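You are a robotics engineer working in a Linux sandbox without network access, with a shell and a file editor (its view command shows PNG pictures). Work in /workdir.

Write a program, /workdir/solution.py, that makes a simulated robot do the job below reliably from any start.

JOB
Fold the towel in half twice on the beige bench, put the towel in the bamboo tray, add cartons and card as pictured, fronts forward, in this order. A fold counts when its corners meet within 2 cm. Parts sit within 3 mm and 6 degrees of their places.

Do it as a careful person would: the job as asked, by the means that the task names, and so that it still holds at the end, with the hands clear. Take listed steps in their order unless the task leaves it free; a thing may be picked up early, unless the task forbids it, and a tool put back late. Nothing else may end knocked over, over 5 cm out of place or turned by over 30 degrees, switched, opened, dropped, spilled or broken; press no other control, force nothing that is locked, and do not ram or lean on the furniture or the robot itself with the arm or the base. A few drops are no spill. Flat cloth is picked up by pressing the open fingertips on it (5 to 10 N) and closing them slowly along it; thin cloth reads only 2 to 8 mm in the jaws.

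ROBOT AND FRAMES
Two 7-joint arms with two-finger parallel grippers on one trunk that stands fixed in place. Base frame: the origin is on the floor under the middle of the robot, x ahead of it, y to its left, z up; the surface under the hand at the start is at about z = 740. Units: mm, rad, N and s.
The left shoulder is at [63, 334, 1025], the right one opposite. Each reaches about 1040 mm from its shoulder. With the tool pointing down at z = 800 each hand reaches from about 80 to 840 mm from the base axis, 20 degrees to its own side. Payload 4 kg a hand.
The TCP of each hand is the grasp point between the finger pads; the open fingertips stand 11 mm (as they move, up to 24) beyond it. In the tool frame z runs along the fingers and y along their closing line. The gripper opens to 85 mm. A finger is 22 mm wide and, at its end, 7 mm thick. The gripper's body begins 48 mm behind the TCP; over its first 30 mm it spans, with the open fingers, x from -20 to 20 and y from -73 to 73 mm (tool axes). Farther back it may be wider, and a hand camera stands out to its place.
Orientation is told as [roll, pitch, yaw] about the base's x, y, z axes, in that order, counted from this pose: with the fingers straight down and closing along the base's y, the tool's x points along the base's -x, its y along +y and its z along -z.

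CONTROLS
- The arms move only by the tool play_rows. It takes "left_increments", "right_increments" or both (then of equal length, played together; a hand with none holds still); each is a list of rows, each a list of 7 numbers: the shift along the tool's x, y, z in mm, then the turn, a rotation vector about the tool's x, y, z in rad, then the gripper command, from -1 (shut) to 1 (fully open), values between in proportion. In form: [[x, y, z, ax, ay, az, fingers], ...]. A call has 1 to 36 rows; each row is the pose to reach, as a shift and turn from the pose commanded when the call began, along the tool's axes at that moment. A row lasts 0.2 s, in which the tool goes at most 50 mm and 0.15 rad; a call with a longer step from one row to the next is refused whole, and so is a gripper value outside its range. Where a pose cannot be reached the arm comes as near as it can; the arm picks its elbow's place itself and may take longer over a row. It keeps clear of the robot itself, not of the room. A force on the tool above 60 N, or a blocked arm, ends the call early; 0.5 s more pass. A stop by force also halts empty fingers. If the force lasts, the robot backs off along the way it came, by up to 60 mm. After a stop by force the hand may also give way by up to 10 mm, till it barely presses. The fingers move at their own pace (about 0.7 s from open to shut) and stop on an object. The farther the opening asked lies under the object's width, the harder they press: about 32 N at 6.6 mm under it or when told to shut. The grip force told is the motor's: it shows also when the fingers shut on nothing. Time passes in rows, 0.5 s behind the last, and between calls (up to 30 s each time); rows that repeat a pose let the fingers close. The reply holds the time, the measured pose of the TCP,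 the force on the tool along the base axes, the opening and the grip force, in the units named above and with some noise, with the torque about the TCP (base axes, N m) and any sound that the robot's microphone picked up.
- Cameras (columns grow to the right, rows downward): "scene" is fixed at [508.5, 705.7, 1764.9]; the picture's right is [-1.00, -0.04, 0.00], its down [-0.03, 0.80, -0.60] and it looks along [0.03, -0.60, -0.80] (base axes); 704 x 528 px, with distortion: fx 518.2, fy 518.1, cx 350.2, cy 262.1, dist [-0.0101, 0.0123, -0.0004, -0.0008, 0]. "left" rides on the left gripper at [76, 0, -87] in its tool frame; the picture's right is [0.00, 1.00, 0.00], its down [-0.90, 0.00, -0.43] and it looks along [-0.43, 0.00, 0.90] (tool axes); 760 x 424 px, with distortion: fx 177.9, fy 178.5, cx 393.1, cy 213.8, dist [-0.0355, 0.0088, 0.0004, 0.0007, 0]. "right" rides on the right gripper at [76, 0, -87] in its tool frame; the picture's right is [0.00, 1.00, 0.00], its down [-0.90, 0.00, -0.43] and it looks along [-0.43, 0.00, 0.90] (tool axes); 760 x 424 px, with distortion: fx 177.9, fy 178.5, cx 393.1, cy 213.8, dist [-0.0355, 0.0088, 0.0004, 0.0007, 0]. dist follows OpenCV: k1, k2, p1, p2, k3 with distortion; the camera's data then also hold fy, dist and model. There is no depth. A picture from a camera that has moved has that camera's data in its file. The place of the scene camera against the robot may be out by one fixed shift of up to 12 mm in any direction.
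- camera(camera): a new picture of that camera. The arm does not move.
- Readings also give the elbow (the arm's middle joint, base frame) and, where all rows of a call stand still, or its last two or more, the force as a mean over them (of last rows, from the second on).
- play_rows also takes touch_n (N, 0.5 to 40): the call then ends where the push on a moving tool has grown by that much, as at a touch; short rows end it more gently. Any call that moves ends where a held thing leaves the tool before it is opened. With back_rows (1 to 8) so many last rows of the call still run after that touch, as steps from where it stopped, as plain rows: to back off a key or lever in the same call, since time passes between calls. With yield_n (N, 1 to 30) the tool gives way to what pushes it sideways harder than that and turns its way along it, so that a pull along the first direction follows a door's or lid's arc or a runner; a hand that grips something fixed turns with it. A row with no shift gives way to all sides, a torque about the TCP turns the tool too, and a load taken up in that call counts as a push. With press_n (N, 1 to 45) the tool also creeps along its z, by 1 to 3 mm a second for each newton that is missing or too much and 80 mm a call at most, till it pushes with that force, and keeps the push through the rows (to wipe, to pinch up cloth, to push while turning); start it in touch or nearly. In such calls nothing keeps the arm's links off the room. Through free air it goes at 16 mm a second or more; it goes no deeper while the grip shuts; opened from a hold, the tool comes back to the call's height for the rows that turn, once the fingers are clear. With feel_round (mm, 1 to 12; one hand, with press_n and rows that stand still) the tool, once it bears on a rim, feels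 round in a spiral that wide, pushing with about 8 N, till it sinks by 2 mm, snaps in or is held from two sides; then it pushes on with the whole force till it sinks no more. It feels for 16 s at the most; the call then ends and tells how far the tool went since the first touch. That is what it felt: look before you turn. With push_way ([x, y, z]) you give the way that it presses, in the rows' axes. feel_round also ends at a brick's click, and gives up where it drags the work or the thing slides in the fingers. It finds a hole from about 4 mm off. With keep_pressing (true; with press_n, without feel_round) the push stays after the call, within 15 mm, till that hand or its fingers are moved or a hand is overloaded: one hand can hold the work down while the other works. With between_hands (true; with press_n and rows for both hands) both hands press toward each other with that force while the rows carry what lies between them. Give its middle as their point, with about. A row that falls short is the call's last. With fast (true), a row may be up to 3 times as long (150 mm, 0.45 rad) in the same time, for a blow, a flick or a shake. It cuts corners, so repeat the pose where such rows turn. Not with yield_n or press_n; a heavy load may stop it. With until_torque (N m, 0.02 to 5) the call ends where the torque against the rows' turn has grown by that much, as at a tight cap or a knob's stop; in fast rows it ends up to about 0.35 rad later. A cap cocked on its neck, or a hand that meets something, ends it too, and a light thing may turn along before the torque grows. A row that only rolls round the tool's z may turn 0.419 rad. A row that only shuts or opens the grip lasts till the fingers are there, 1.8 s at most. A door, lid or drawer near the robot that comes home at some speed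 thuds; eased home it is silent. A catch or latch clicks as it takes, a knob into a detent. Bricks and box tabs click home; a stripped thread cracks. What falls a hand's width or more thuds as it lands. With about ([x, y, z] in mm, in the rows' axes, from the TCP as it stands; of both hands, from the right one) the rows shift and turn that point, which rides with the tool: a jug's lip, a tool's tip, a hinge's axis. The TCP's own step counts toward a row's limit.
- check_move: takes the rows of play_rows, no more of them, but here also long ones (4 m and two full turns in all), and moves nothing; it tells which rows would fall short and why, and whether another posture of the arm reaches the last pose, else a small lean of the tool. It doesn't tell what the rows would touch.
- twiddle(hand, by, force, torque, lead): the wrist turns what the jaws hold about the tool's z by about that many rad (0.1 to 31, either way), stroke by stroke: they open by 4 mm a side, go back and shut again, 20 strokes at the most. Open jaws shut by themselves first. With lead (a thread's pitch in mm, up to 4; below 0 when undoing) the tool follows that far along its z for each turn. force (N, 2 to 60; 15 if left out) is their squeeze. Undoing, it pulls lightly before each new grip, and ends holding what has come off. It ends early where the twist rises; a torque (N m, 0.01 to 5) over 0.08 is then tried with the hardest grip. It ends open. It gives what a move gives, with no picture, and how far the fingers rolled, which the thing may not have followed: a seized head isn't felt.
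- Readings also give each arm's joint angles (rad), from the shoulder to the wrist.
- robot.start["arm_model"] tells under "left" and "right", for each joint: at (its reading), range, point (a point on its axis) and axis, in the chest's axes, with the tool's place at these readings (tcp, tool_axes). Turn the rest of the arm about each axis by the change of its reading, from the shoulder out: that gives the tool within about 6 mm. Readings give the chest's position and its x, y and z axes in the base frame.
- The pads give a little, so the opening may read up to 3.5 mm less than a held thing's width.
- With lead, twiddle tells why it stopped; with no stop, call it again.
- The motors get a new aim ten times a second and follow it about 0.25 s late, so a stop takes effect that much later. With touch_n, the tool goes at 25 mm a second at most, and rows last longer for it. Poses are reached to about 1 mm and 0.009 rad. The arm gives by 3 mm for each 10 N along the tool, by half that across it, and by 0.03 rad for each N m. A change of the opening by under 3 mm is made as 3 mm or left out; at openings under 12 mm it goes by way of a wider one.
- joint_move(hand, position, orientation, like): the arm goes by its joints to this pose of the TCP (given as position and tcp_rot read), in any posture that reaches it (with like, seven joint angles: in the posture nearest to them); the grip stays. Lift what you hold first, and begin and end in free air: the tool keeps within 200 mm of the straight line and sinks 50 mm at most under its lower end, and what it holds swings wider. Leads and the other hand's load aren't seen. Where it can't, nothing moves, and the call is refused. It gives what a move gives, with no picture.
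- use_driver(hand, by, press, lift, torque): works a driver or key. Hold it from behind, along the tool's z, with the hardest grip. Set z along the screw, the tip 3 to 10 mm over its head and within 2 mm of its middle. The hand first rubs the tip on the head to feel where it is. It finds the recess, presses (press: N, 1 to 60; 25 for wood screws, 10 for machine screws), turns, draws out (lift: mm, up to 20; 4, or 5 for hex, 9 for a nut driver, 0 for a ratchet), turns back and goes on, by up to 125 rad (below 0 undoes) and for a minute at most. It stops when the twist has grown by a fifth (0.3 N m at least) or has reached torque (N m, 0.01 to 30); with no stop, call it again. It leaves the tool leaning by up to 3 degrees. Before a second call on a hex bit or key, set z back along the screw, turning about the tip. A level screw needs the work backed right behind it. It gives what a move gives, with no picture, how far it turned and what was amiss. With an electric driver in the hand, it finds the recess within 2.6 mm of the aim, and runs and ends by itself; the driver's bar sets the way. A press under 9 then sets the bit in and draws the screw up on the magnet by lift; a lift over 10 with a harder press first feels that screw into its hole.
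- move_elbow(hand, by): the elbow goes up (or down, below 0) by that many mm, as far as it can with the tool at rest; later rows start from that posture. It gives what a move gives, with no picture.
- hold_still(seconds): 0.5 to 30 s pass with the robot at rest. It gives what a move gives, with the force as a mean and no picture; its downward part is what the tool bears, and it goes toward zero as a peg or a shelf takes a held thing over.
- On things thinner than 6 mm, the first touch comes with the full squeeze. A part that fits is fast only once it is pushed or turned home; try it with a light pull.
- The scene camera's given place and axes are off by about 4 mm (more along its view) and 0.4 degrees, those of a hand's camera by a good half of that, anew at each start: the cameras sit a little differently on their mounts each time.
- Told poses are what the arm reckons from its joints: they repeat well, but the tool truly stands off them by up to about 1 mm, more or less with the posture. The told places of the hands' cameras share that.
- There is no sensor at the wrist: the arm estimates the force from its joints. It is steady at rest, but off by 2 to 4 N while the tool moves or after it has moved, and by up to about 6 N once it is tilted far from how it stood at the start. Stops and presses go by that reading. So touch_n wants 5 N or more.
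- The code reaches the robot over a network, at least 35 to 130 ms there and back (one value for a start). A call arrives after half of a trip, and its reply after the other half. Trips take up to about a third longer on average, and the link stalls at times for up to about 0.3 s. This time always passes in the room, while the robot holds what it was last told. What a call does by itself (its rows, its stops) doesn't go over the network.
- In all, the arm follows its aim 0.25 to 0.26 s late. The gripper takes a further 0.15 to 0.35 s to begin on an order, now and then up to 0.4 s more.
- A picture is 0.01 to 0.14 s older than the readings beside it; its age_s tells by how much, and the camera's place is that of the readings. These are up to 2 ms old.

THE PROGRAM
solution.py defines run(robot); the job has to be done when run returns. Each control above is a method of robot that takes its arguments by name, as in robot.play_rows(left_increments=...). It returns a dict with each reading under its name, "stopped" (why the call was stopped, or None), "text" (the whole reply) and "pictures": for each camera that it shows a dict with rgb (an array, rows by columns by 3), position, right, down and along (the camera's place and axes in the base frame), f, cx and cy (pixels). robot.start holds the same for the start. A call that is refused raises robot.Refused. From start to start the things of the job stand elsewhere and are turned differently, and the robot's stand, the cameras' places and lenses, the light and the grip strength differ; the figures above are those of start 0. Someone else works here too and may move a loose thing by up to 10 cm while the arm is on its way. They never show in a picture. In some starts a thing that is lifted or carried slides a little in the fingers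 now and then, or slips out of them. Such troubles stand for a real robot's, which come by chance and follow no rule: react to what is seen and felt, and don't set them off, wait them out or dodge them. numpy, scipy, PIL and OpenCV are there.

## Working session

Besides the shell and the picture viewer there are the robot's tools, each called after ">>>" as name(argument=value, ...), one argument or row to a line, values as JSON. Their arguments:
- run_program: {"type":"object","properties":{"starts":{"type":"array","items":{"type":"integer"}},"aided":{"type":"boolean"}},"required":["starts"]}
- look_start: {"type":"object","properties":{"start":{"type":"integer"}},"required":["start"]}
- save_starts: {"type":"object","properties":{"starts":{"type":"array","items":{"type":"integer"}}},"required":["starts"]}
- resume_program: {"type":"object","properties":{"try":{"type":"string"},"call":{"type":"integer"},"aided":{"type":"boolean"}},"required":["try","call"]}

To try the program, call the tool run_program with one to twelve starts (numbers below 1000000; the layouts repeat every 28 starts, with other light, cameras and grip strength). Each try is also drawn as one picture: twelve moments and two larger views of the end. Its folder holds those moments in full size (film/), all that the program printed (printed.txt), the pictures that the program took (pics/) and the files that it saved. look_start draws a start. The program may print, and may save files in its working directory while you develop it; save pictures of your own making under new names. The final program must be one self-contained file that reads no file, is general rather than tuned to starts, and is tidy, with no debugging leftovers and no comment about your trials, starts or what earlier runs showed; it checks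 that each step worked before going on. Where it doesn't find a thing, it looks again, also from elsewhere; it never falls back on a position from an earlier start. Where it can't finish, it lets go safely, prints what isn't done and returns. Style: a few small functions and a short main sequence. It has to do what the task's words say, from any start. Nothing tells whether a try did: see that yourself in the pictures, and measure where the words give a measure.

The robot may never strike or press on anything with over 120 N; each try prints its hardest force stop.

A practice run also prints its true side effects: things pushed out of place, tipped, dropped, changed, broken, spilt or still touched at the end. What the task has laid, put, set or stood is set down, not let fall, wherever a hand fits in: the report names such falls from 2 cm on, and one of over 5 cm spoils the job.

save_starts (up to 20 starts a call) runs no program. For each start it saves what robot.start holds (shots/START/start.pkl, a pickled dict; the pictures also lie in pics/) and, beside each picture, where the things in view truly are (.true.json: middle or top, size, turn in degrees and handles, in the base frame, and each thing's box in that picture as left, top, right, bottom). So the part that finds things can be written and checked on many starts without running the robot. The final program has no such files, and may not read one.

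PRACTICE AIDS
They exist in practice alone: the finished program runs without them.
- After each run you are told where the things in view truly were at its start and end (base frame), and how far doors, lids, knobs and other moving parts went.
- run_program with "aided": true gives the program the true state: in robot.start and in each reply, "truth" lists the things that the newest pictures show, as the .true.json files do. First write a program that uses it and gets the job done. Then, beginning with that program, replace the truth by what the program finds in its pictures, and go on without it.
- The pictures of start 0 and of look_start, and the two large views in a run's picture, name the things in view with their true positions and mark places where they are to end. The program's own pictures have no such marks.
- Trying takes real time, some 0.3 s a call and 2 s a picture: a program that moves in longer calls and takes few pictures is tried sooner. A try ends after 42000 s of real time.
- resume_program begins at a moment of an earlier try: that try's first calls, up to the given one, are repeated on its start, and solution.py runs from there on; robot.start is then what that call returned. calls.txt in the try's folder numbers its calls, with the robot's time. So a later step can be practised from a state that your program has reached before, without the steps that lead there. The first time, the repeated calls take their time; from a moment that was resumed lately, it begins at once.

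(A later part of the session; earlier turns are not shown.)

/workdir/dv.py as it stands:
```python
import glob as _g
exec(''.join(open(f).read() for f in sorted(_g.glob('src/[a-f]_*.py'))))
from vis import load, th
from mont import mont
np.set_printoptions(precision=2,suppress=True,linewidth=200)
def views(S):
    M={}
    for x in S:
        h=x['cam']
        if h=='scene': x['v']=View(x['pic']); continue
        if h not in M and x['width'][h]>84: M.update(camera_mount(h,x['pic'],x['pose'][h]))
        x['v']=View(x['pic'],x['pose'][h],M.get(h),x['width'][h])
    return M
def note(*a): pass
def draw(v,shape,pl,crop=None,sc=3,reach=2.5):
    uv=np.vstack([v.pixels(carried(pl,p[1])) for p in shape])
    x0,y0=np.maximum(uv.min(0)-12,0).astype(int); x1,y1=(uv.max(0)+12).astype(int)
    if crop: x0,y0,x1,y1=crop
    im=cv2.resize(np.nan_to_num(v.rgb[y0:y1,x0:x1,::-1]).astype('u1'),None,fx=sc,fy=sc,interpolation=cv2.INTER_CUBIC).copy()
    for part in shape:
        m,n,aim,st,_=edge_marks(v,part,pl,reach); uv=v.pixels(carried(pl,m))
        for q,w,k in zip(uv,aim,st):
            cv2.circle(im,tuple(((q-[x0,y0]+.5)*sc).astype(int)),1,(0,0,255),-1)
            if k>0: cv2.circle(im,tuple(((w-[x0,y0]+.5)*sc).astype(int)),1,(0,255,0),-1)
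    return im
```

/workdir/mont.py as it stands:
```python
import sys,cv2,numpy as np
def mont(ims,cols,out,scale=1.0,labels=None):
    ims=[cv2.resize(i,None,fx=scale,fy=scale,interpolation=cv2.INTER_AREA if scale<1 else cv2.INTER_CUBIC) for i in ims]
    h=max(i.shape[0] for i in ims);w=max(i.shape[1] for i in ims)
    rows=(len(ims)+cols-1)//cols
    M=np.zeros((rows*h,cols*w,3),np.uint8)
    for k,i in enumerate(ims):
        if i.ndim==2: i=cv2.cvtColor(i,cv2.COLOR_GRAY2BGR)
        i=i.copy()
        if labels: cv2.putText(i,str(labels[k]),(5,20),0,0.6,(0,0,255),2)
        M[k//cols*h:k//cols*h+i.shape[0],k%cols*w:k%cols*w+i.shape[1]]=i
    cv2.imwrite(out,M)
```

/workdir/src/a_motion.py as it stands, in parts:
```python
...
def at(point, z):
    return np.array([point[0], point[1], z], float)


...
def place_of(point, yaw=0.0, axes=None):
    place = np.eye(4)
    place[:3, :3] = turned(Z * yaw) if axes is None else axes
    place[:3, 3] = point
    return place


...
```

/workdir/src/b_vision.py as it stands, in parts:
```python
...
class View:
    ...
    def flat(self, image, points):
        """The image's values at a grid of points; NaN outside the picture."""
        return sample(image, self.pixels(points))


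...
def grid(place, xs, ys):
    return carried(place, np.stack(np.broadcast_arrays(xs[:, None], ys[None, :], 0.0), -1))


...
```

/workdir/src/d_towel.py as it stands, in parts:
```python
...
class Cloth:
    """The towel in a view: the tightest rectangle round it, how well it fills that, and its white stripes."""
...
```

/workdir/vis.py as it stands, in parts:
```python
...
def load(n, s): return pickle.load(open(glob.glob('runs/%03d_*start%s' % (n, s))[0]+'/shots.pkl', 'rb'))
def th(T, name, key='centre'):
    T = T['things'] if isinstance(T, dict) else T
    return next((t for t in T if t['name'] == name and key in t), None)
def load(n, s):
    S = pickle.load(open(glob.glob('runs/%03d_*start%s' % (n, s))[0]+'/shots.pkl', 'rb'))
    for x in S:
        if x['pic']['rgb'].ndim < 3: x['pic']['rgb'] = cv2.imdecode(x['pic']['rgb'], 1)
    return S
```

```bash
cd /workdir && cat dev/e5.py | cut -c1-200; echo -----; cat dev/e7.py | cut -c1-200
```

```text
def run(robot):
    t00=time.time()
    b = Bot(robot); S = robot.start; V=variant(4); print('variant',V,time.ctime())
    NL,NR,FR,FL,c,u,v,yaw=frame(S)
    if V<3:
        W=(32,45,32)[V]; T=(32,32,0)[V]
        P={'left':(NL+FL)/2-v*30,'right':(NR+FR)/2+v*30}
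        R={'left':ori(yaw+90),'right':ori(yaw-90)}
        b.play({h:b.line(h,at(P[h],900),R[h],W) for h in H})
        pinch(b,P,R,W,770)
        s0=205 if T else 150
        b.play({h:via(b,h,[(at(P[h],930),R[h]),(at(P[h]+u*s0,918),turn(v,-max(T,12),R[h]))],30) for h in H}); b.show('lift')
        b.play({h:via(b,h,[(at(P[h]+u*(s0-s),z),turn(v,-t,R[h])) for s,z,t in [(70,896,T),(110,875,T),(225,776,T)]],15) for h in H}); b.show('lay'); rep(b,'lay')
        P={h:b.cmd[h][0].copy() for h in H}
        b.play({h:b.line(h,g=30,n=1) for h in H}); b.show('open')
        if V==2:
            b.play({h:b.line(h,at(P[h]+u*5,805),R[h],step=30) for h in H}); rep(b,'open')
            b.play({h:via(b,h,[(at(P[h]+u*25,800),R[h]),(at(P[h]+u*25,776),R[h]),(at(P[h]-u*5,772),R[h]),(at(P[h]-u*25,770),R[h])],10) for h in H}); b.show('brush'); rep(b,'brush')
        b.play({h:b.line(h,b.cmd[h][0]+[0,0,100]-u*20,R[h],step=30) for h in H})
    else:
        W=32
        P={'left':NL-u*4-v*(W/2+8),'right':NR-u*4+v*(W/2+8)}
        R0=ori(yaw); R={h:turn(v,-0,R0) for h in H}
        b.play({h:b.line(h,at(P[h],900),R[h],W) for h in H}); b.show('above')
        sh={'left':-v,'right':v}
        pinch(b,P,R,W,770,shift=sh)
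        P={h:P[h]+sh[h]*(W-4)/2 for h in H}
        b.pic('left','pinch')
        L=318
        def arc(h,t): return at(P[h]+u*L/2*(1-np.cos(t)),775+ (L/2-15)*np.sin(t))
        for t0,t1 in ((0.2,1.57),(1.57,2.95)):
            b.play({h:[(arc(h,t),turn(v,5*t/3,R0),0) for t in np.linspace(t0,t1,9)] for h in H}); b.show('arc')
            rep(b,'arc')
        b.play({h:b.line(h,g=30,n=1) for h in H}); b.show('open')
        b.play({h:b.line(h,b.cmd[h][0]+[0,0,100],R0,step=30) for h in H}); b.show('up')
    rep(b,'end'); b.pic('left','end')
    b.save(); print(time.time()-t00)
-----
def run(robot):
    t00=time.time()
    b = Bot(robot); S = robot.start; V=variant(12)
    print('variant',V,time.ctime())
    tray=np.array(thing(S,'bamboo tray','top')['top'])
    fold1(b)
    NL,NR,FR,FL,c,u,v,yaw=frame(b.last)
    O=corners(b.last); far=[O[np.argsort(O[:,1])[k]].mean(0) for k in ([2,3],[0,1])]
    NL,NR,FL,FR=[at(p,743) for p in (NL,NR,far[0],far[1])]
    h='left'
    b.play({'right':b.line('right',[330,-520,1000],ori(-90,0),85)})
    e0=(NL+FL)/2; e1=(NR+FR)/2; L=np.linalg.norm(e1-e0)
    if V<6:
        W,F,al,be,off=[(40,8,45,35,0),(40,8,45,35,0),(40,8,45,35,10),(40,8,45,35,-10),(40,8,45,45,0),(40,8,55,35,0)][V]
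        R0=ori(yaw+90); e0=e0+u*off; e1=e1+u*off
        def tcp(pc,R): return pc-R@[-11,0,23.5]
        pc=at(e0-v*12,746); R=turn(u,-al,R0)
        grab(b,h,pc,R,W,F,(-11,0,23.5))
        Lp=L-24-20
        def arc(t):
            R=turn(u,-al+(al+be)*min(1,t/2.2),R0)
            return tcp(at(pc-v*Lp/2*(1-np.cos(t)),748+(Lp/2-10)*np.sin(t)),R),R,0
        R=turn(u,be,R0); end=tcp(at(e1+v*(12+15+26),785),R)
        path=[arc(t) for t in np.linspace(0.1,2.5,19)]
        b.play({h:path+b.line(h,end,R,step=15,frm=path[-1])}); b.show('lay',[h]); gap(b,'lay2')
        b.play({h:b.line(h,g=50,n=1)})
        b.go(h,b.cmd[h][0]+[0,0,100]-v*50,step=30)
    else:
        W,tl,off=[(42,70,0),(42,70,0),(50,70,0),(42,55,0),(42,80,0),(42,70,20)][V-6]
        R0=ori(yaw+180); pc=at((e0+e1)/2+u*off,748)
        b.go(h,at(pc,900),ori(yaw+135)); b.go(h,at(pc,900),R0)
        grab(b,h,pc,R0,W)
        R=turn(u,-tl,R0)
        b.play({h:via(b,h,[(at(pc,935),R0),(at(pc-v*130,925),R)],30)}); b.show('tilt',[h]); gap(b,'hang')
        b.play({h:via(b,h,[(at(pc-v*110,890),R),(at(pc-v*50,865),R),(at(pc-v*10,845),R),(at(pc+v*100,788),R)],18)}); b.show('lay',[h]); gap(b,'lay2')
        b.play({h:b.line(h,g=28,n=1)})
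        b.play({h:via(b,h,[(at(pc+v*150,795),R),(at(pc+v*150,900),R),(at(pc+v*50,900),R0),(at(pc+v*50,900),ori(yaw+90))],30)})
    gap(b,'end2')
    NL,NR,FR,FL,c,u,v,yaw=frame(b.last)
    b.go(h,at(c-v*60,880),ori(yaw+90),85); b.pic('left','end2')
    T=V%6; X=np.array([1.,0,0]); Y=np.array([0,1.,0])
    if T in (0,1,2):
        W=[70,55,70][T]; dy=90 if T<2 else 180
        inn=20 if T<2 else 45
        pc=at((NR+FR)/2+v*inn,762); R=ori(yaw+dy); b.go(h,at(pc,900),ori(yaw+(90+dy)/2))
        grab(b,h,pc,R,W,10); z=b.cmd[h][0][2]; gap(b,'pinch3')
        goal=tray-Y*(80-inn); R1=ori(dy)
        b.play({h:via(b,h,[(at(pc,860),R),(at(tray+Y*150,860),R1),(at(goal,850),R1),(at(goal,z+12),R1)],20)}); b.show('in',[h]); gap(b,'in')
    elif T==3:
        W=80; pc=at(c,762); R=ori(yaw+90)
        grab(b,h,pc,R,W,10); z=b.cmd[h][0][2]; gap(b,'pinch3')
        R1=ori(90)
        b.play({h:via(b,h,[(at(pc,900),R),(at(tray,900),R1),(at(tray,z+12),R1)],20)}); b.show('in',[h]); gap(b,'in')
    else:
        W=45; pc=at((NL+FL)/2-v*22,764); R=ori(yaw+90)
        if T==5: R=turn(u,-35,R)
        grab(b,h,pc,R,W,8,(-11 if T==5 else 0,0,23.5)); z=b.cmd[h][0][2]; gap(b,'pinch3')
        R1=turn(X,-35 if T==5 else 0,ori(90)); o=Y*(22 if T==5 else 0)
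        b.play({h:via(b,h,[(at(pc-v*60,950),R),(at(tray-Y*100+o,950),R1),(at(tray-Y*95+o,905),R1),(at(tray-Y*50+o,875),R1),(at(tray+Y*65+o,z+12),R1)],20)}); b.show('in',[h]); gap(b,'in')
    b.play({h:b.line(h,g=W,n=2)})
    b.go(h,at(b.cmd[h][0],900),step=30)
    gap(b,'end3'); print('tray',tray)
    b.go(h,at(tray-Y*60,885),ori(90),85); b.pic('left','end3')
    b.save(); print(time.time()-t00)
```

```bash
cd /workdir && for d in runs/014_* runs/013_*; do echo "== $d"; grep -h -E '^variant|GAP|gap|close|^grab' $d/printed.txt | cut -c1-170; done | head -90
```

```text
== runs/014_start102
== runs/014_start130
== runs/014_start158
== runs/014_start18
== runs/014_start186
== runs/014_start214
== runs/014_start242
== runs/014_start270
== runs/014_start298
== runs/014_start326
== runs/014_start46
== runs/014_start74
== runs/013_start102
== runs/013_start130
== runs/013_start158
== runs/013_start18
== runs/013_start186
== runs/013_start214
== runs/013_start242
== runs/013_start270
== runs/013_start298
== runs/013_start326
== runs/013_start46
== runs/013_start74
```

```bash
cd /workdir && ls runs/015_start18 runs/014_start18 2>/dev/null | head -30; for d in $(grep -H '^variant' runs/015_*/log.txt | sort -t' ' -k2n | cut -d: -f1); do grep -h -E '^variant|GAP|gap|close|^grab' $d | cut -c1-170; done | head -70
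```

```text
runs/014_start18:
calls.txt
film
film.png
log.txt
pics
printed.txt
shots.pkl
solution.py
variant 0
variant 1
variant 2
variant 3
variant 4
variant 5
variant 6
variant 7
variant 8
variant 9
variant 10
variant 11
```

```bash
cd /workdir && tail -12 runs/014_start18/log.txt | cut -c1-200; for d in $(grep -H '^variant' runs/014_*/log.txt | sort -t' ' -k2n | cut -d: -f1); do grep -h -E '^variant|end2|close|lift' $d | cut -c1-150; done | head -70
```

```text
variant 5 Sun Dec 27 23:35:39 2026
[5.8] press l p=[513.6,293.2,766.7] e=[0,0,0] F=[-1.1,0.3,7.7] w=32.0 ff=0.4 | r p=[521.0,40.2,766.7] e=[0,0,0] F=[-0.2,0.2,7.0] w=32.0 ff=0.4 
[12.6] close l p=[513.5,293.3,767.5] e=[0,0,0] F=[-1.2,-0.6,6.8] w=5.8 ff=6.1 | r p=[522.0,40.8,768.2] e=[0,0,0] F=[0.7,-1.2,6.7] w=5.1 ff=4.9 
[16.7] hang l p=[701.3,300.2,918.4] e=[-1,0,-3] F=[0.0,-1.0,0.0] w=5.1 ff=5.1 | r p=[700.5,46.1,915.7] e=[-2,0,-6] F=[-0.7,-0.1,-0.2] w=4.8 ff=4.8 
hangz [[713, 332, 749], [714, 15, 744], [721, 14, 748], [729, 332, 751]]
fold1 m,k 0 -3.5 top-bottom right [1, -1, 6] left [4, -2, 5] top 761.0 out [[357, 329], [354, 12], [511, 12], [511, 330]]
[42.0] press l p=[433.3,17.7,768.7] e=[0,0,0] F=[-3.0,1.9,14.2] w=44.8 ff=1.7 
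[45.3] close l p=[434.2,16.5,770.9] e=[0,0,0] F=[1.5,-0.1,14.8] w=8.0 ff=31.0 
[46.9] lift l p=[430.3,44.0,822.7] e=[-2,1,-7] F=[-1.2,-0.2,-1.0] w=6.7 ff=26.6 
end2 GAP 20 rel [[0, -6, 3], [0, 0, 23], [-2, 11, 13], [4, -8, 8]] top 777.0 sides [149, 150, 155, 165] c [432, 258] open 0.26
422.2575182914734
variant 0 Sun Dec 27 23:35:39 2026
[12.8] close l p=[515.7,292.8,768.3] e=[0,0,0] F=[-0.3,0.5,7.2] w=5.2 ff=7.3 | r p=[523.2,40.1,767.4] e=[0,0,0] F=[-0.6,-1.2,7.2] w=5.2 ff=6.1 
[46.4] close l p=[429.8,19.7,770.9] e=[0,0,0] F=[1.3,-1.6,10.4] w=7.6 ff=25.8 
[48.2] lift l p=[429.9,46.5,826.3] e=[-1,1,-4] F=[1.4,-0.4,-0.7] w=7.2 ff=24.3 
end2 GAP 149 rel [[106, 90, 3], [0, 0, 33], [107, 104, 13], [98, 96, 8]] top 795.0 sides [142, 155, 165, 161] c [434, 253] open 0.26
variant 1 Sun Dec 27 23:35:39 2026
[12.8] close l p=[513.4,293.0,767.6] e=[0,0,0] F=[-2.8,0.5,7.9] w=5.7 ff=5.4 | r p=[522.3,40.4,767.1] e=[0,0,0] F=[2.9,-0.6,7.0] w=3.9 ff=25.7 
[45.3] close l p=[430.3,12.5,769.8] e=[0,0,0] F=[-1.0,2.1,10.9] w=8.3 ff=22.3 
[46.9] lift l p=[427.6,39.9,825.7] e=[-2,1,-5] F=[-0.6,0.8,0.0] w=7.5 ff=20.5 
end2 GAP 15 rel [[1, 7, 3], [0, 0, 22], [-4, 14, 15], [6, 7, 8]] top 777.0 sides [157, 152, 151, 154] c [433, 246] open 0.26
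variant 2 Sun Dec 27 23:35:39 2026
[12.7] close l p=[514.7,293.0,768.0] e=[0,0,0] F=[-2.0,-1.9,7.2] w=4.8 ff=7.2 | r p=[522.3,40.6,767.4] e=[0,0,0] F=[0.4,-0.3,7.1] w=4.8 ff=10.4 
[46.4] close l p=[429.1,19.1,770.5] e=[0,0,0] F=[-3.4,-1.3,9.9] w=7.6 ff=37.2 
[48.1] lift l p=[428.3,47.3,824.7] e=[-1,2,-6] F=[-1.1,-1.5,0.5] w=6.8 ff=32.3 
end2 GAP 34 rel [[-1, 34, 3], [0, 0, 48], [0, 17, 48], [5, 33, 8]] top 791.0 sides [141, 152, 147, 159] c [438, 248] open 0.25
variant 3 Sun Dec 27 23:35:39 2026
[12.4] close l p=[511.5,293.1,767.4] e=[0,0,0] F=[-1.5,1.2,7.5] w=4.0 ff=29.7 | r p=[526.5,41.5,767.1] e=[0,0,0] F=[0.1,0.3,6.3] w=5.5 ff=6.2 
[44.2] close l p=[430.5,15.9,769.9] e=[0,0,0] F=[-2.2,-0.2,10.4] w=8.7 ff=23.9 
[45.7] lift l p=[427.8,42.1,825.9] e=[-2,0,-5] F=[-0.8,0.2,-0.3] w=7.6 ff=21.0 
end2 GAP 18 rel [[-5, -3, 3], [0, 0, 22], [-4, 12, 13], [1, -5, 8]] top 772.0 sides [151, 151, 152, 165] c [434, 256] open 0.26
variant 4 Sun Dec 27 23:35:39 2026
[8.9] close l p=[515.5,292.8,768.9] e=[0,0,0] F=[-1.3,-0.4,5.6] w=4.2 ff=34.9 | r p=[523.5,41.4,767.5] e=[0,0,0] F=[-1.0,0.3,6.5] w=4.2 ff=35.0 
[41.9] close l p=[435.2,15.9,769.9] e=[0,0,0] F=[1.0,1.0,10.3] w=8.4 ff=33.9 
[43.5] lift l p=[434.4,41.8,826.0] e=[-1,1,-5] F=[-0.2,-0.3,-1.1] w=6.8 ff=30.7 
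end2 GAP 142 rel [[105, 91, 3], [0, 0, 33], [107, 94, 10], [90, 97, 8]] top 792.0 sides [161, 145, 157, 155] c [433, 250] open 0.26
variant 5 Sun Dec 27 23:35:39 2026
[12.6] close l p=[513.5,293.3,767.5] e=[0,0,0] F=[-1.2,-0.6,6.8] w=5.8 ff=6.1 | r p=[522.0,40.8,768.2] e=[0,0,0] F=[0.7,-1.2,6.7] w=5.1 ff=4.9 
[45.3] close l p=[434.2,16.5,770.9] e=[0,0,0] F=[1.5,-0.1,14.8] w=8.0 ff=31.0 
[46.9] lift l p=[430.3,44.0,822.7] e=[-2,1,-7] F=[-1.2,-0.2,-1.0] w=6.7 ff=26.6 
end2 GAP 20 rel [[0, -6, 3], [0, 0, 23], [-2, 11, 13], [4, -8, 8]] top 777.0 sides [149, 150, 155, 165] c [432, 258] open 0.26
variant 6 Sun Dec 27 23:36:17 2026
[13.4] close l p=[514.7,292.7,769.1] e=[0,0,0] F=[-1.0,-1.7,7.0] w=4.0 ff=29.8 | r p=[521.9,40.5,768.2] e=[0,0,0] F=[-0.2,0.7,6.7] w=5.0 ff=6.3 
[47.0] close l p=[430.7,23.6,768.2] e=[0,0,0] F=[-0.9,0.4,8.8] w=7.6 ff=19.2 
[49.5] lift l p=[427.9,48.5,828.9] e=[-1,1,-4] F=[-1.3,-0.6,-0.4] w=6.8 ff=16.4 
end2 GAP 34 rel [[21, -13, 3], [0, 0, 22], [-7, 7, 14], [10, -6, 8]] top 792.0 sides [160, 143, 157, 144] c [432, 235] open 0.26
variant 7 Sun Dec 27 23:36:20 2026
[12.7] close l p=[512.1,293.0,767.3] e=[0,0,0] F=[-0.2,0.5,7.0] w=5.1 ff=7.9 | r p=[526.3,41.1,767.1] e=[0,0,0] F=[-0.2,-1.0,6.6] w=5.4 ff=5.0 
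[48.0] close l p=[433.0,21.1,771.9] e=[0,0,0] F=[0.5,-0.1,8.0] w=7.1 ff=9.0 
[50.0] lift l p=[430.5,46.3,827.1] e=[-1,2,-5] F=[1.6,0.1,-2.7] w=5.4 ff=3.3 
end2 GAP 38 rel [[24, 24, 3], [0, 0, 21], [-6, 18, 15], [30, 23, 8]] top 792.0 sides [159, 154, 153, 163] c [432, 236] open 0.27
variant 8 Sun Dec 27 23:36:21 2026
[13.2] close l p=[515.1,292.2,768.0] e=[0,0,0] F=[1.5,-0.1,6.5] w=5.5 ff=5.5 | r p=[523.1,40.7,767.8] e=[0,0,0] F=[-1.0,1.3,6.9] w=5.2 ff=6.5 
[47.0] close l p=[431.8,47.4,770.3] e=[0,0,0] F=[1.4,-0.8,9.2] w=10.4 ff=27.9 
[48.7] lift l p=[430.3,70.6,827.1] e=[-1,0,-5] F=[1.6,-1.5,-1.9] w=9.6 ff=26.6 
end2 GAP 29 rel [[9, 21, 3], [0, 0, 28], [1, 29, 34], [1, 25, 9]] top 786.0 sides [141, 133, 157, 151] c [424, 265] open 0.24
variant 9 Sun Dec 27 23:36:21 2026
[12.5] close l p=[514.2,293.0,767.7] e=[0,0,0] F=[-2.0,1.4,8.1] w=5.5 ff=5.7 | r p=[522.4,41.2,769.1] e=[0,0,0] F=[1.6,1.9,6.9] w=5.5 ff=5.8 
[49.2] close l p=[423.8,18.9,767.5] e=[0,0,0] F=[0.1,1.6,8.6] w=8.7 ff=34.0 
[51.0] lift l p=[422.1,44.9,829.2] e=[-1,1,-4] F=[0.0,0.1,-2.2] w=8.7 ff=33.4 
end2 GAP 40 rel [[21, 1, 3], [0, 0, 37], [-15, 8, 14], [25, 8, 8]] top 780.0 sides [158, 156, 156, 150] c [432, 242] open 0.26
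variant 10 Sun Dec 27 23:36:21 2026
[14.1] close l p=[515.2,292.5,768.9] e=[0,0,0] F=[0.1,-0.2,7.0] w=5.1 ff=7.0 | r p=[521.2,40.8,767.5] e=[0,0,0] F=[1.0,0.1,7.5] w=3.8 ff=31.0 
[50.0] close l p=[430.1,15.3,771.1] e=[0,0,0] F=[1.1,2.6,7.4] w=8.0 ff=9.0 
[52.1] lift l p=[430.0,40.1,826.8] e=[0,1,-5] F=[0.9,1.0,-1.4] w=3.5 ff=31.0 
end2 GAP 37 rel [[7, 30, 3], [0, 0, 21], [-8, 16, 15], [-3, 37, 8]] top 769.0 sides [159, 166, 157, 168] c [430, 231] open 0.28
variant 11 Sun Dec 27 23:36:21 2026
[9.1] close l p=[512.1,292.9,767.4] e=[0,0,0] F=[-0.5,0.3,5.7] w=3.6 ff=41.8 | r p=[526.3,40.8,768.2] e=[0,0,0] F=[-0.2,0.0,6.7] w=3.6 ff=41.8 
[41.6] close l p=[435.1,7.8,764.3] e=[0,0,0] F=[-1.3,-0.3,8.7] w=0.0 ff=33.3 
[43.4] lift l p=[434.6,35.8,830.2] e=[0,1,-3] F=[-1.4,-0.2,-0.2] w=0.0 ff=33.8 
end2 GAP 318 rel [[-6, 317, 3], [0, 0, 3], [3, -1, 10], [-2, 316, 8]] top 764.0 sides [151, 313, 157, 317] c [434, 172] open 0.51
```

```bash
cd /workdir && cat > t_c.py <<'E'
exec(open('dv.py').read())
import sys
ims=[];lab=[]
for run,s in ((17,15),(17,5),(17,7),(18,12),(18,16),(18,4)):
    S=load(run,s); views(S)
    ks=[x for x in S if x['cam']!='scene']
    x=[k for k in ks if k['cam']=='left'][-1]
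    T=th(x,'towel') if False else None
    v=x['v']; c=Cloth(v,15)
    pts=grid(place_of(at(c.place[:3,3],755)),np.arange(120,-120,-.5),np.arange(120,-120,-.5))
    im=np.nan_to_num(v.flat(v.rgb,pts))[...,::-1]
    ims.append(np.clip(im*1.5,0,255).astype('u1')); lab.append('%d/%d'%(run,s))
mont(ims,3,'v/m.png',1,lab)
E
python3 t_c.py; cat src/b_vision.py
```

```text
# ---------------------------------------------------------------- pictures
# A shape is a list of (shade, points, closed): a convex body or an open chain of edges, inside
# which the named shade is stronger than outside.

def block(xs, ys, zs):
    return np.array([[x, y, z] for x in xs for y in ys for z in zs], float)


SHADES = {
    'dark': lambda r, g, b: -(r + g + b) / 3,
    'teal': lambda r, g, b: g - r,
    'blue': lambda r, g, b: b - r,
    'pink': lambda r, g, b: 1.5 * (r + b - 2 * g),
    'yellow': lambda r, g, b: 200 * (g - b) / (g + b + 30),
    'bamboo': lambda r, g, b: 250 * (r - b) / (r + b + 30),
}
# Colours by log(red / green), log(blue / green) and the brightest channel.
COLOURS = {
    'teal': lambda r, b, top: (r < -0.27) & (b < 0.02 - 0.2 * r) & (b > -0.15) & (top > 25),
    'blue': lambda r, b, top: (r < -0.15) & (b > 0.04 - 0.25 * r) & (b > 0.13) & (top > 30),
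    'pink': lambda r, b, top: (r + b > 0.075) & (r > -0.04) & (b > -0.05) & (b < 0.24) & (top > 55),
    'yellow': lambda r, b, top: (b < -0.5 - 1.2 * np.maximum(r, 0)) & (r > -0.15) & (top > 50),
    'bamboo': lambda r, b, top: (r > 0.03) & (b < -0.24) & (r < 0.5) & (top > 40),
    'red': lambda r, b, top: (r > 0.55) & (b < 0.3) & (top > 50),
}


class View:
    """A picture freed of distortion, with the place of its camera."""

    def __init__(self, picture, pose=None, mount=None, width=85.0):
        self.lens = np.array([[picture['f'], 0, picture['cx']], [0, picture['fy'], picture['cy']], [0, 0, 1]])
        rgb = cv2.GaussianBlur(np.asarray(picture['rgb'], np.float32), (0, 0), 0.7)
        self.rgb = sample(rgb, cv2.initUndistortRectifyMap(self.lens, np.array(picture['dist'], float), None, self.lens,
                                                           rgb.shape[1::-1], cv2.CV_32FC2)[0])
        self.axes = np.array([picture['right'], picture['down'], picture['along']], float)
        self.eye = np.array(picture['position'], float) if mount is None else carried(tool_place(pose), mount)
        finger = np.vstack([block((-12, 12), (width / 2 - 1, width / 2 + 10), (22 - width ** 2 / 600, -10)),
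                            block((-20, 20), (width / 4, width / 2 + 45), (-48,))])
        bodies = [finger, finger * [1, -1, 1], block((-20, 20), (-73, 73), (-48, -78))]
        self.gripper = [] if pose is None else [carried(tool_place(pose), body) for body in bodies]

    def without(self, *bodies):
        """The view with the gripper and the given convex bodies blanked out."""
        view = copy.copy(self)
        view.rgb = self.rgb.copy()
        for body in (*self.gripper, *bodies):
            outline = cv2.convexHull(np.clip(self.pixels(body), -3000, 3000).round().astype(np.int32))
            cv2.fillConvexPoly(view.rgb, outline, (np.nan,) * 3)
        return view

    def pixels(self, points):
        seen = (points - self.eye) @ self.axes.T @ self.lens.T
        return seen[..., :2] / np.maximum(seen[..., 2:], 1.0)

    def point(self, pixel, z):
        ray = self.axes.T @ np.linalg.solve(self.lens, [*pixel, 1.0])
        return self.eye + ray * (z - self.eye[2]) / min(ray[2], -1e-6)

    def shade(self, name):
        return SHADES[name](*cv2.split(self.rgb))

    def colour(self, name):
        r, g, b = cv2.split(self.rgb + 1)
        return COLOURS[name](np.log(r / g), np.log(b / g), np.maximum(np.maximum(r, g), b)) + 0 * g

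    def flat(self, image, points):
        """The image's values at a grid of points; NaN outside the picture."""
        return sample(image, self.pixels(points))


def sample(image, pixels):
    return cv2.remap(image, pixels.astype(np.float32), None, cv2.INTER_LINEAR, borderValue=(np.nan,) * 3)


def grid(place, xs, ys):
    return carried(place, np.stack(np.broadcast_arrays(xs[:, None], ys[None, :], 0.0), -1))


def edge_marks(view, part, place, reach):
    """Points on a part's outline, its normals in the picture, and the nearest matching edges there."""
    shade, points, closed = part
    pixels = view.pixels(carried(place, points))
    order = list(cv2.convexHull(pixels.astype(np.float32), returnPoints=False).ravel()) if closed else list(range(len(points)))
    marks, normals = [], []
    for a, b in zip(order, order[1:] + order[:closed]):
        count = int(np.clip(np.linalg.norm(pixels[b] - pixels[a]) / 3, 8, 24))
        normal = (pixels[b] - pixels[a])[::-1] * [1, -1]
        normal *= np.sign(normal @ (pixels[a] - pixels.mean(axis=0))) / (np.linalg.norm(normal) + 1e-9)
        marks += list(np.linspace(points[a], points[b], 2 * count + 1)[1::2])
        normals += [normal] * count
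    marks, normals = np.array(marks), np.array(normals)
    start = view.pixels(carried(place, marks))
    steps = np.arange(-reach - 1.5, reach + 1.6, 0.5)
    profile = np.nan_to_num(sample(view.shade(shade), start[:, None] + steps[:, None] * normals[:, None]), nan=1e4)
    drop = profile[:, :-4] - profile[:, 4:]
    peaks = drop[:, 1:-1] * (drop[:, 1:-1] >= np.maximum(drop[:, :-2], drop[:, 2:]))
    best = 1 + np.argmax(peaks * (1 - 0.4 * np.abs(steps[3:-3]) / reach), axis=1)
    before, peak, after = (drop[np.arange(len(best)), best + k] for k in (-1, 0, 1))
    visible = profile.max(axis=1) < 1e4
    found = visible & (peaks.max(axis=1) > 6)
    offset = steps[2:-2][best] + 0.25 * found * (before - after) / np.minimum(before - 2 * peak + after, -1e-6)
    return marks, normals, start + offset[:, None] * normals, found * np.sqrt(np.clip(peak / 20, 0, 1)), visible


def fit(views, shape, place, play, reaches=(7, 4, 2.5, 2)):
    """Moves a shape onto its edges, with the given play (mm and degrees, in its own axes).

    Returns the place and the share of the visible outline that lies on an edge."""
    def moved(change):
        return place @ place_of(change[:3], axes=turned(change[3:]))

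    def misses(change):
        return np.concatenate([((view.pixels(carried(moved(change), marks)) - aims) * normals).sum(axis=1)
                               for view, (marks, normals, aims, _, _) in matches])

    change, play = np.zeros(6), np.maximum(play, 1e-3)
    for reach in reaches:
        matches = [(view, edge_marks(view, part, moved(change), reach)) for view in views for part in shape]
        strength, visible = (np.concatenate([match[k] for _, match in matches]) for k in (3, 4))
        for _ in range(5):
            miss = np.where(strength > 0, misses(change), 0)
            slopes = np.stack([misses(change + step) - misses(change - step) for step in np.eye(6) * 0.05], 1) * 10
            weight = strength / (1 + (4 * miss / reach) ** 2)
            change -= np.linalg.solve(slopes.T @ (weight[:, None] * slopes) + np.diag(1 / play ** 2),
                                      slopes.T @ (weight * miss) + change / play ** 2)
    return moved(change), np.mean((strength > 0) & (np.abs(misses(change)) < 1.2)) / max(np.mean(visible), 0.3)


PAD = np.array([[-11.6, 43.3, -23], [-11.6, 42.6, 8], [10.4, 42.6, 8], [10.4, 49.6, 8], [10.4, 49.6, 1]])
FINGERS = [('dark', PAD * [1, side, 1], False) for side in (1, -1)]


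def camera_mount(hand, picture, pose):
    """{hand: where its camera sits in the tool frame}, from where it sees the open fingers; empty if it doesn't."""
    view = View(picture)
    tool, share = fit([view], FINGERS, tool_place(pose), (2, 2, 2, 0, 0, 0))
    return {hand: tool[:3, :3].T @ (view.eye - tool[:3, 3])} if share > 0.7 else {}
```

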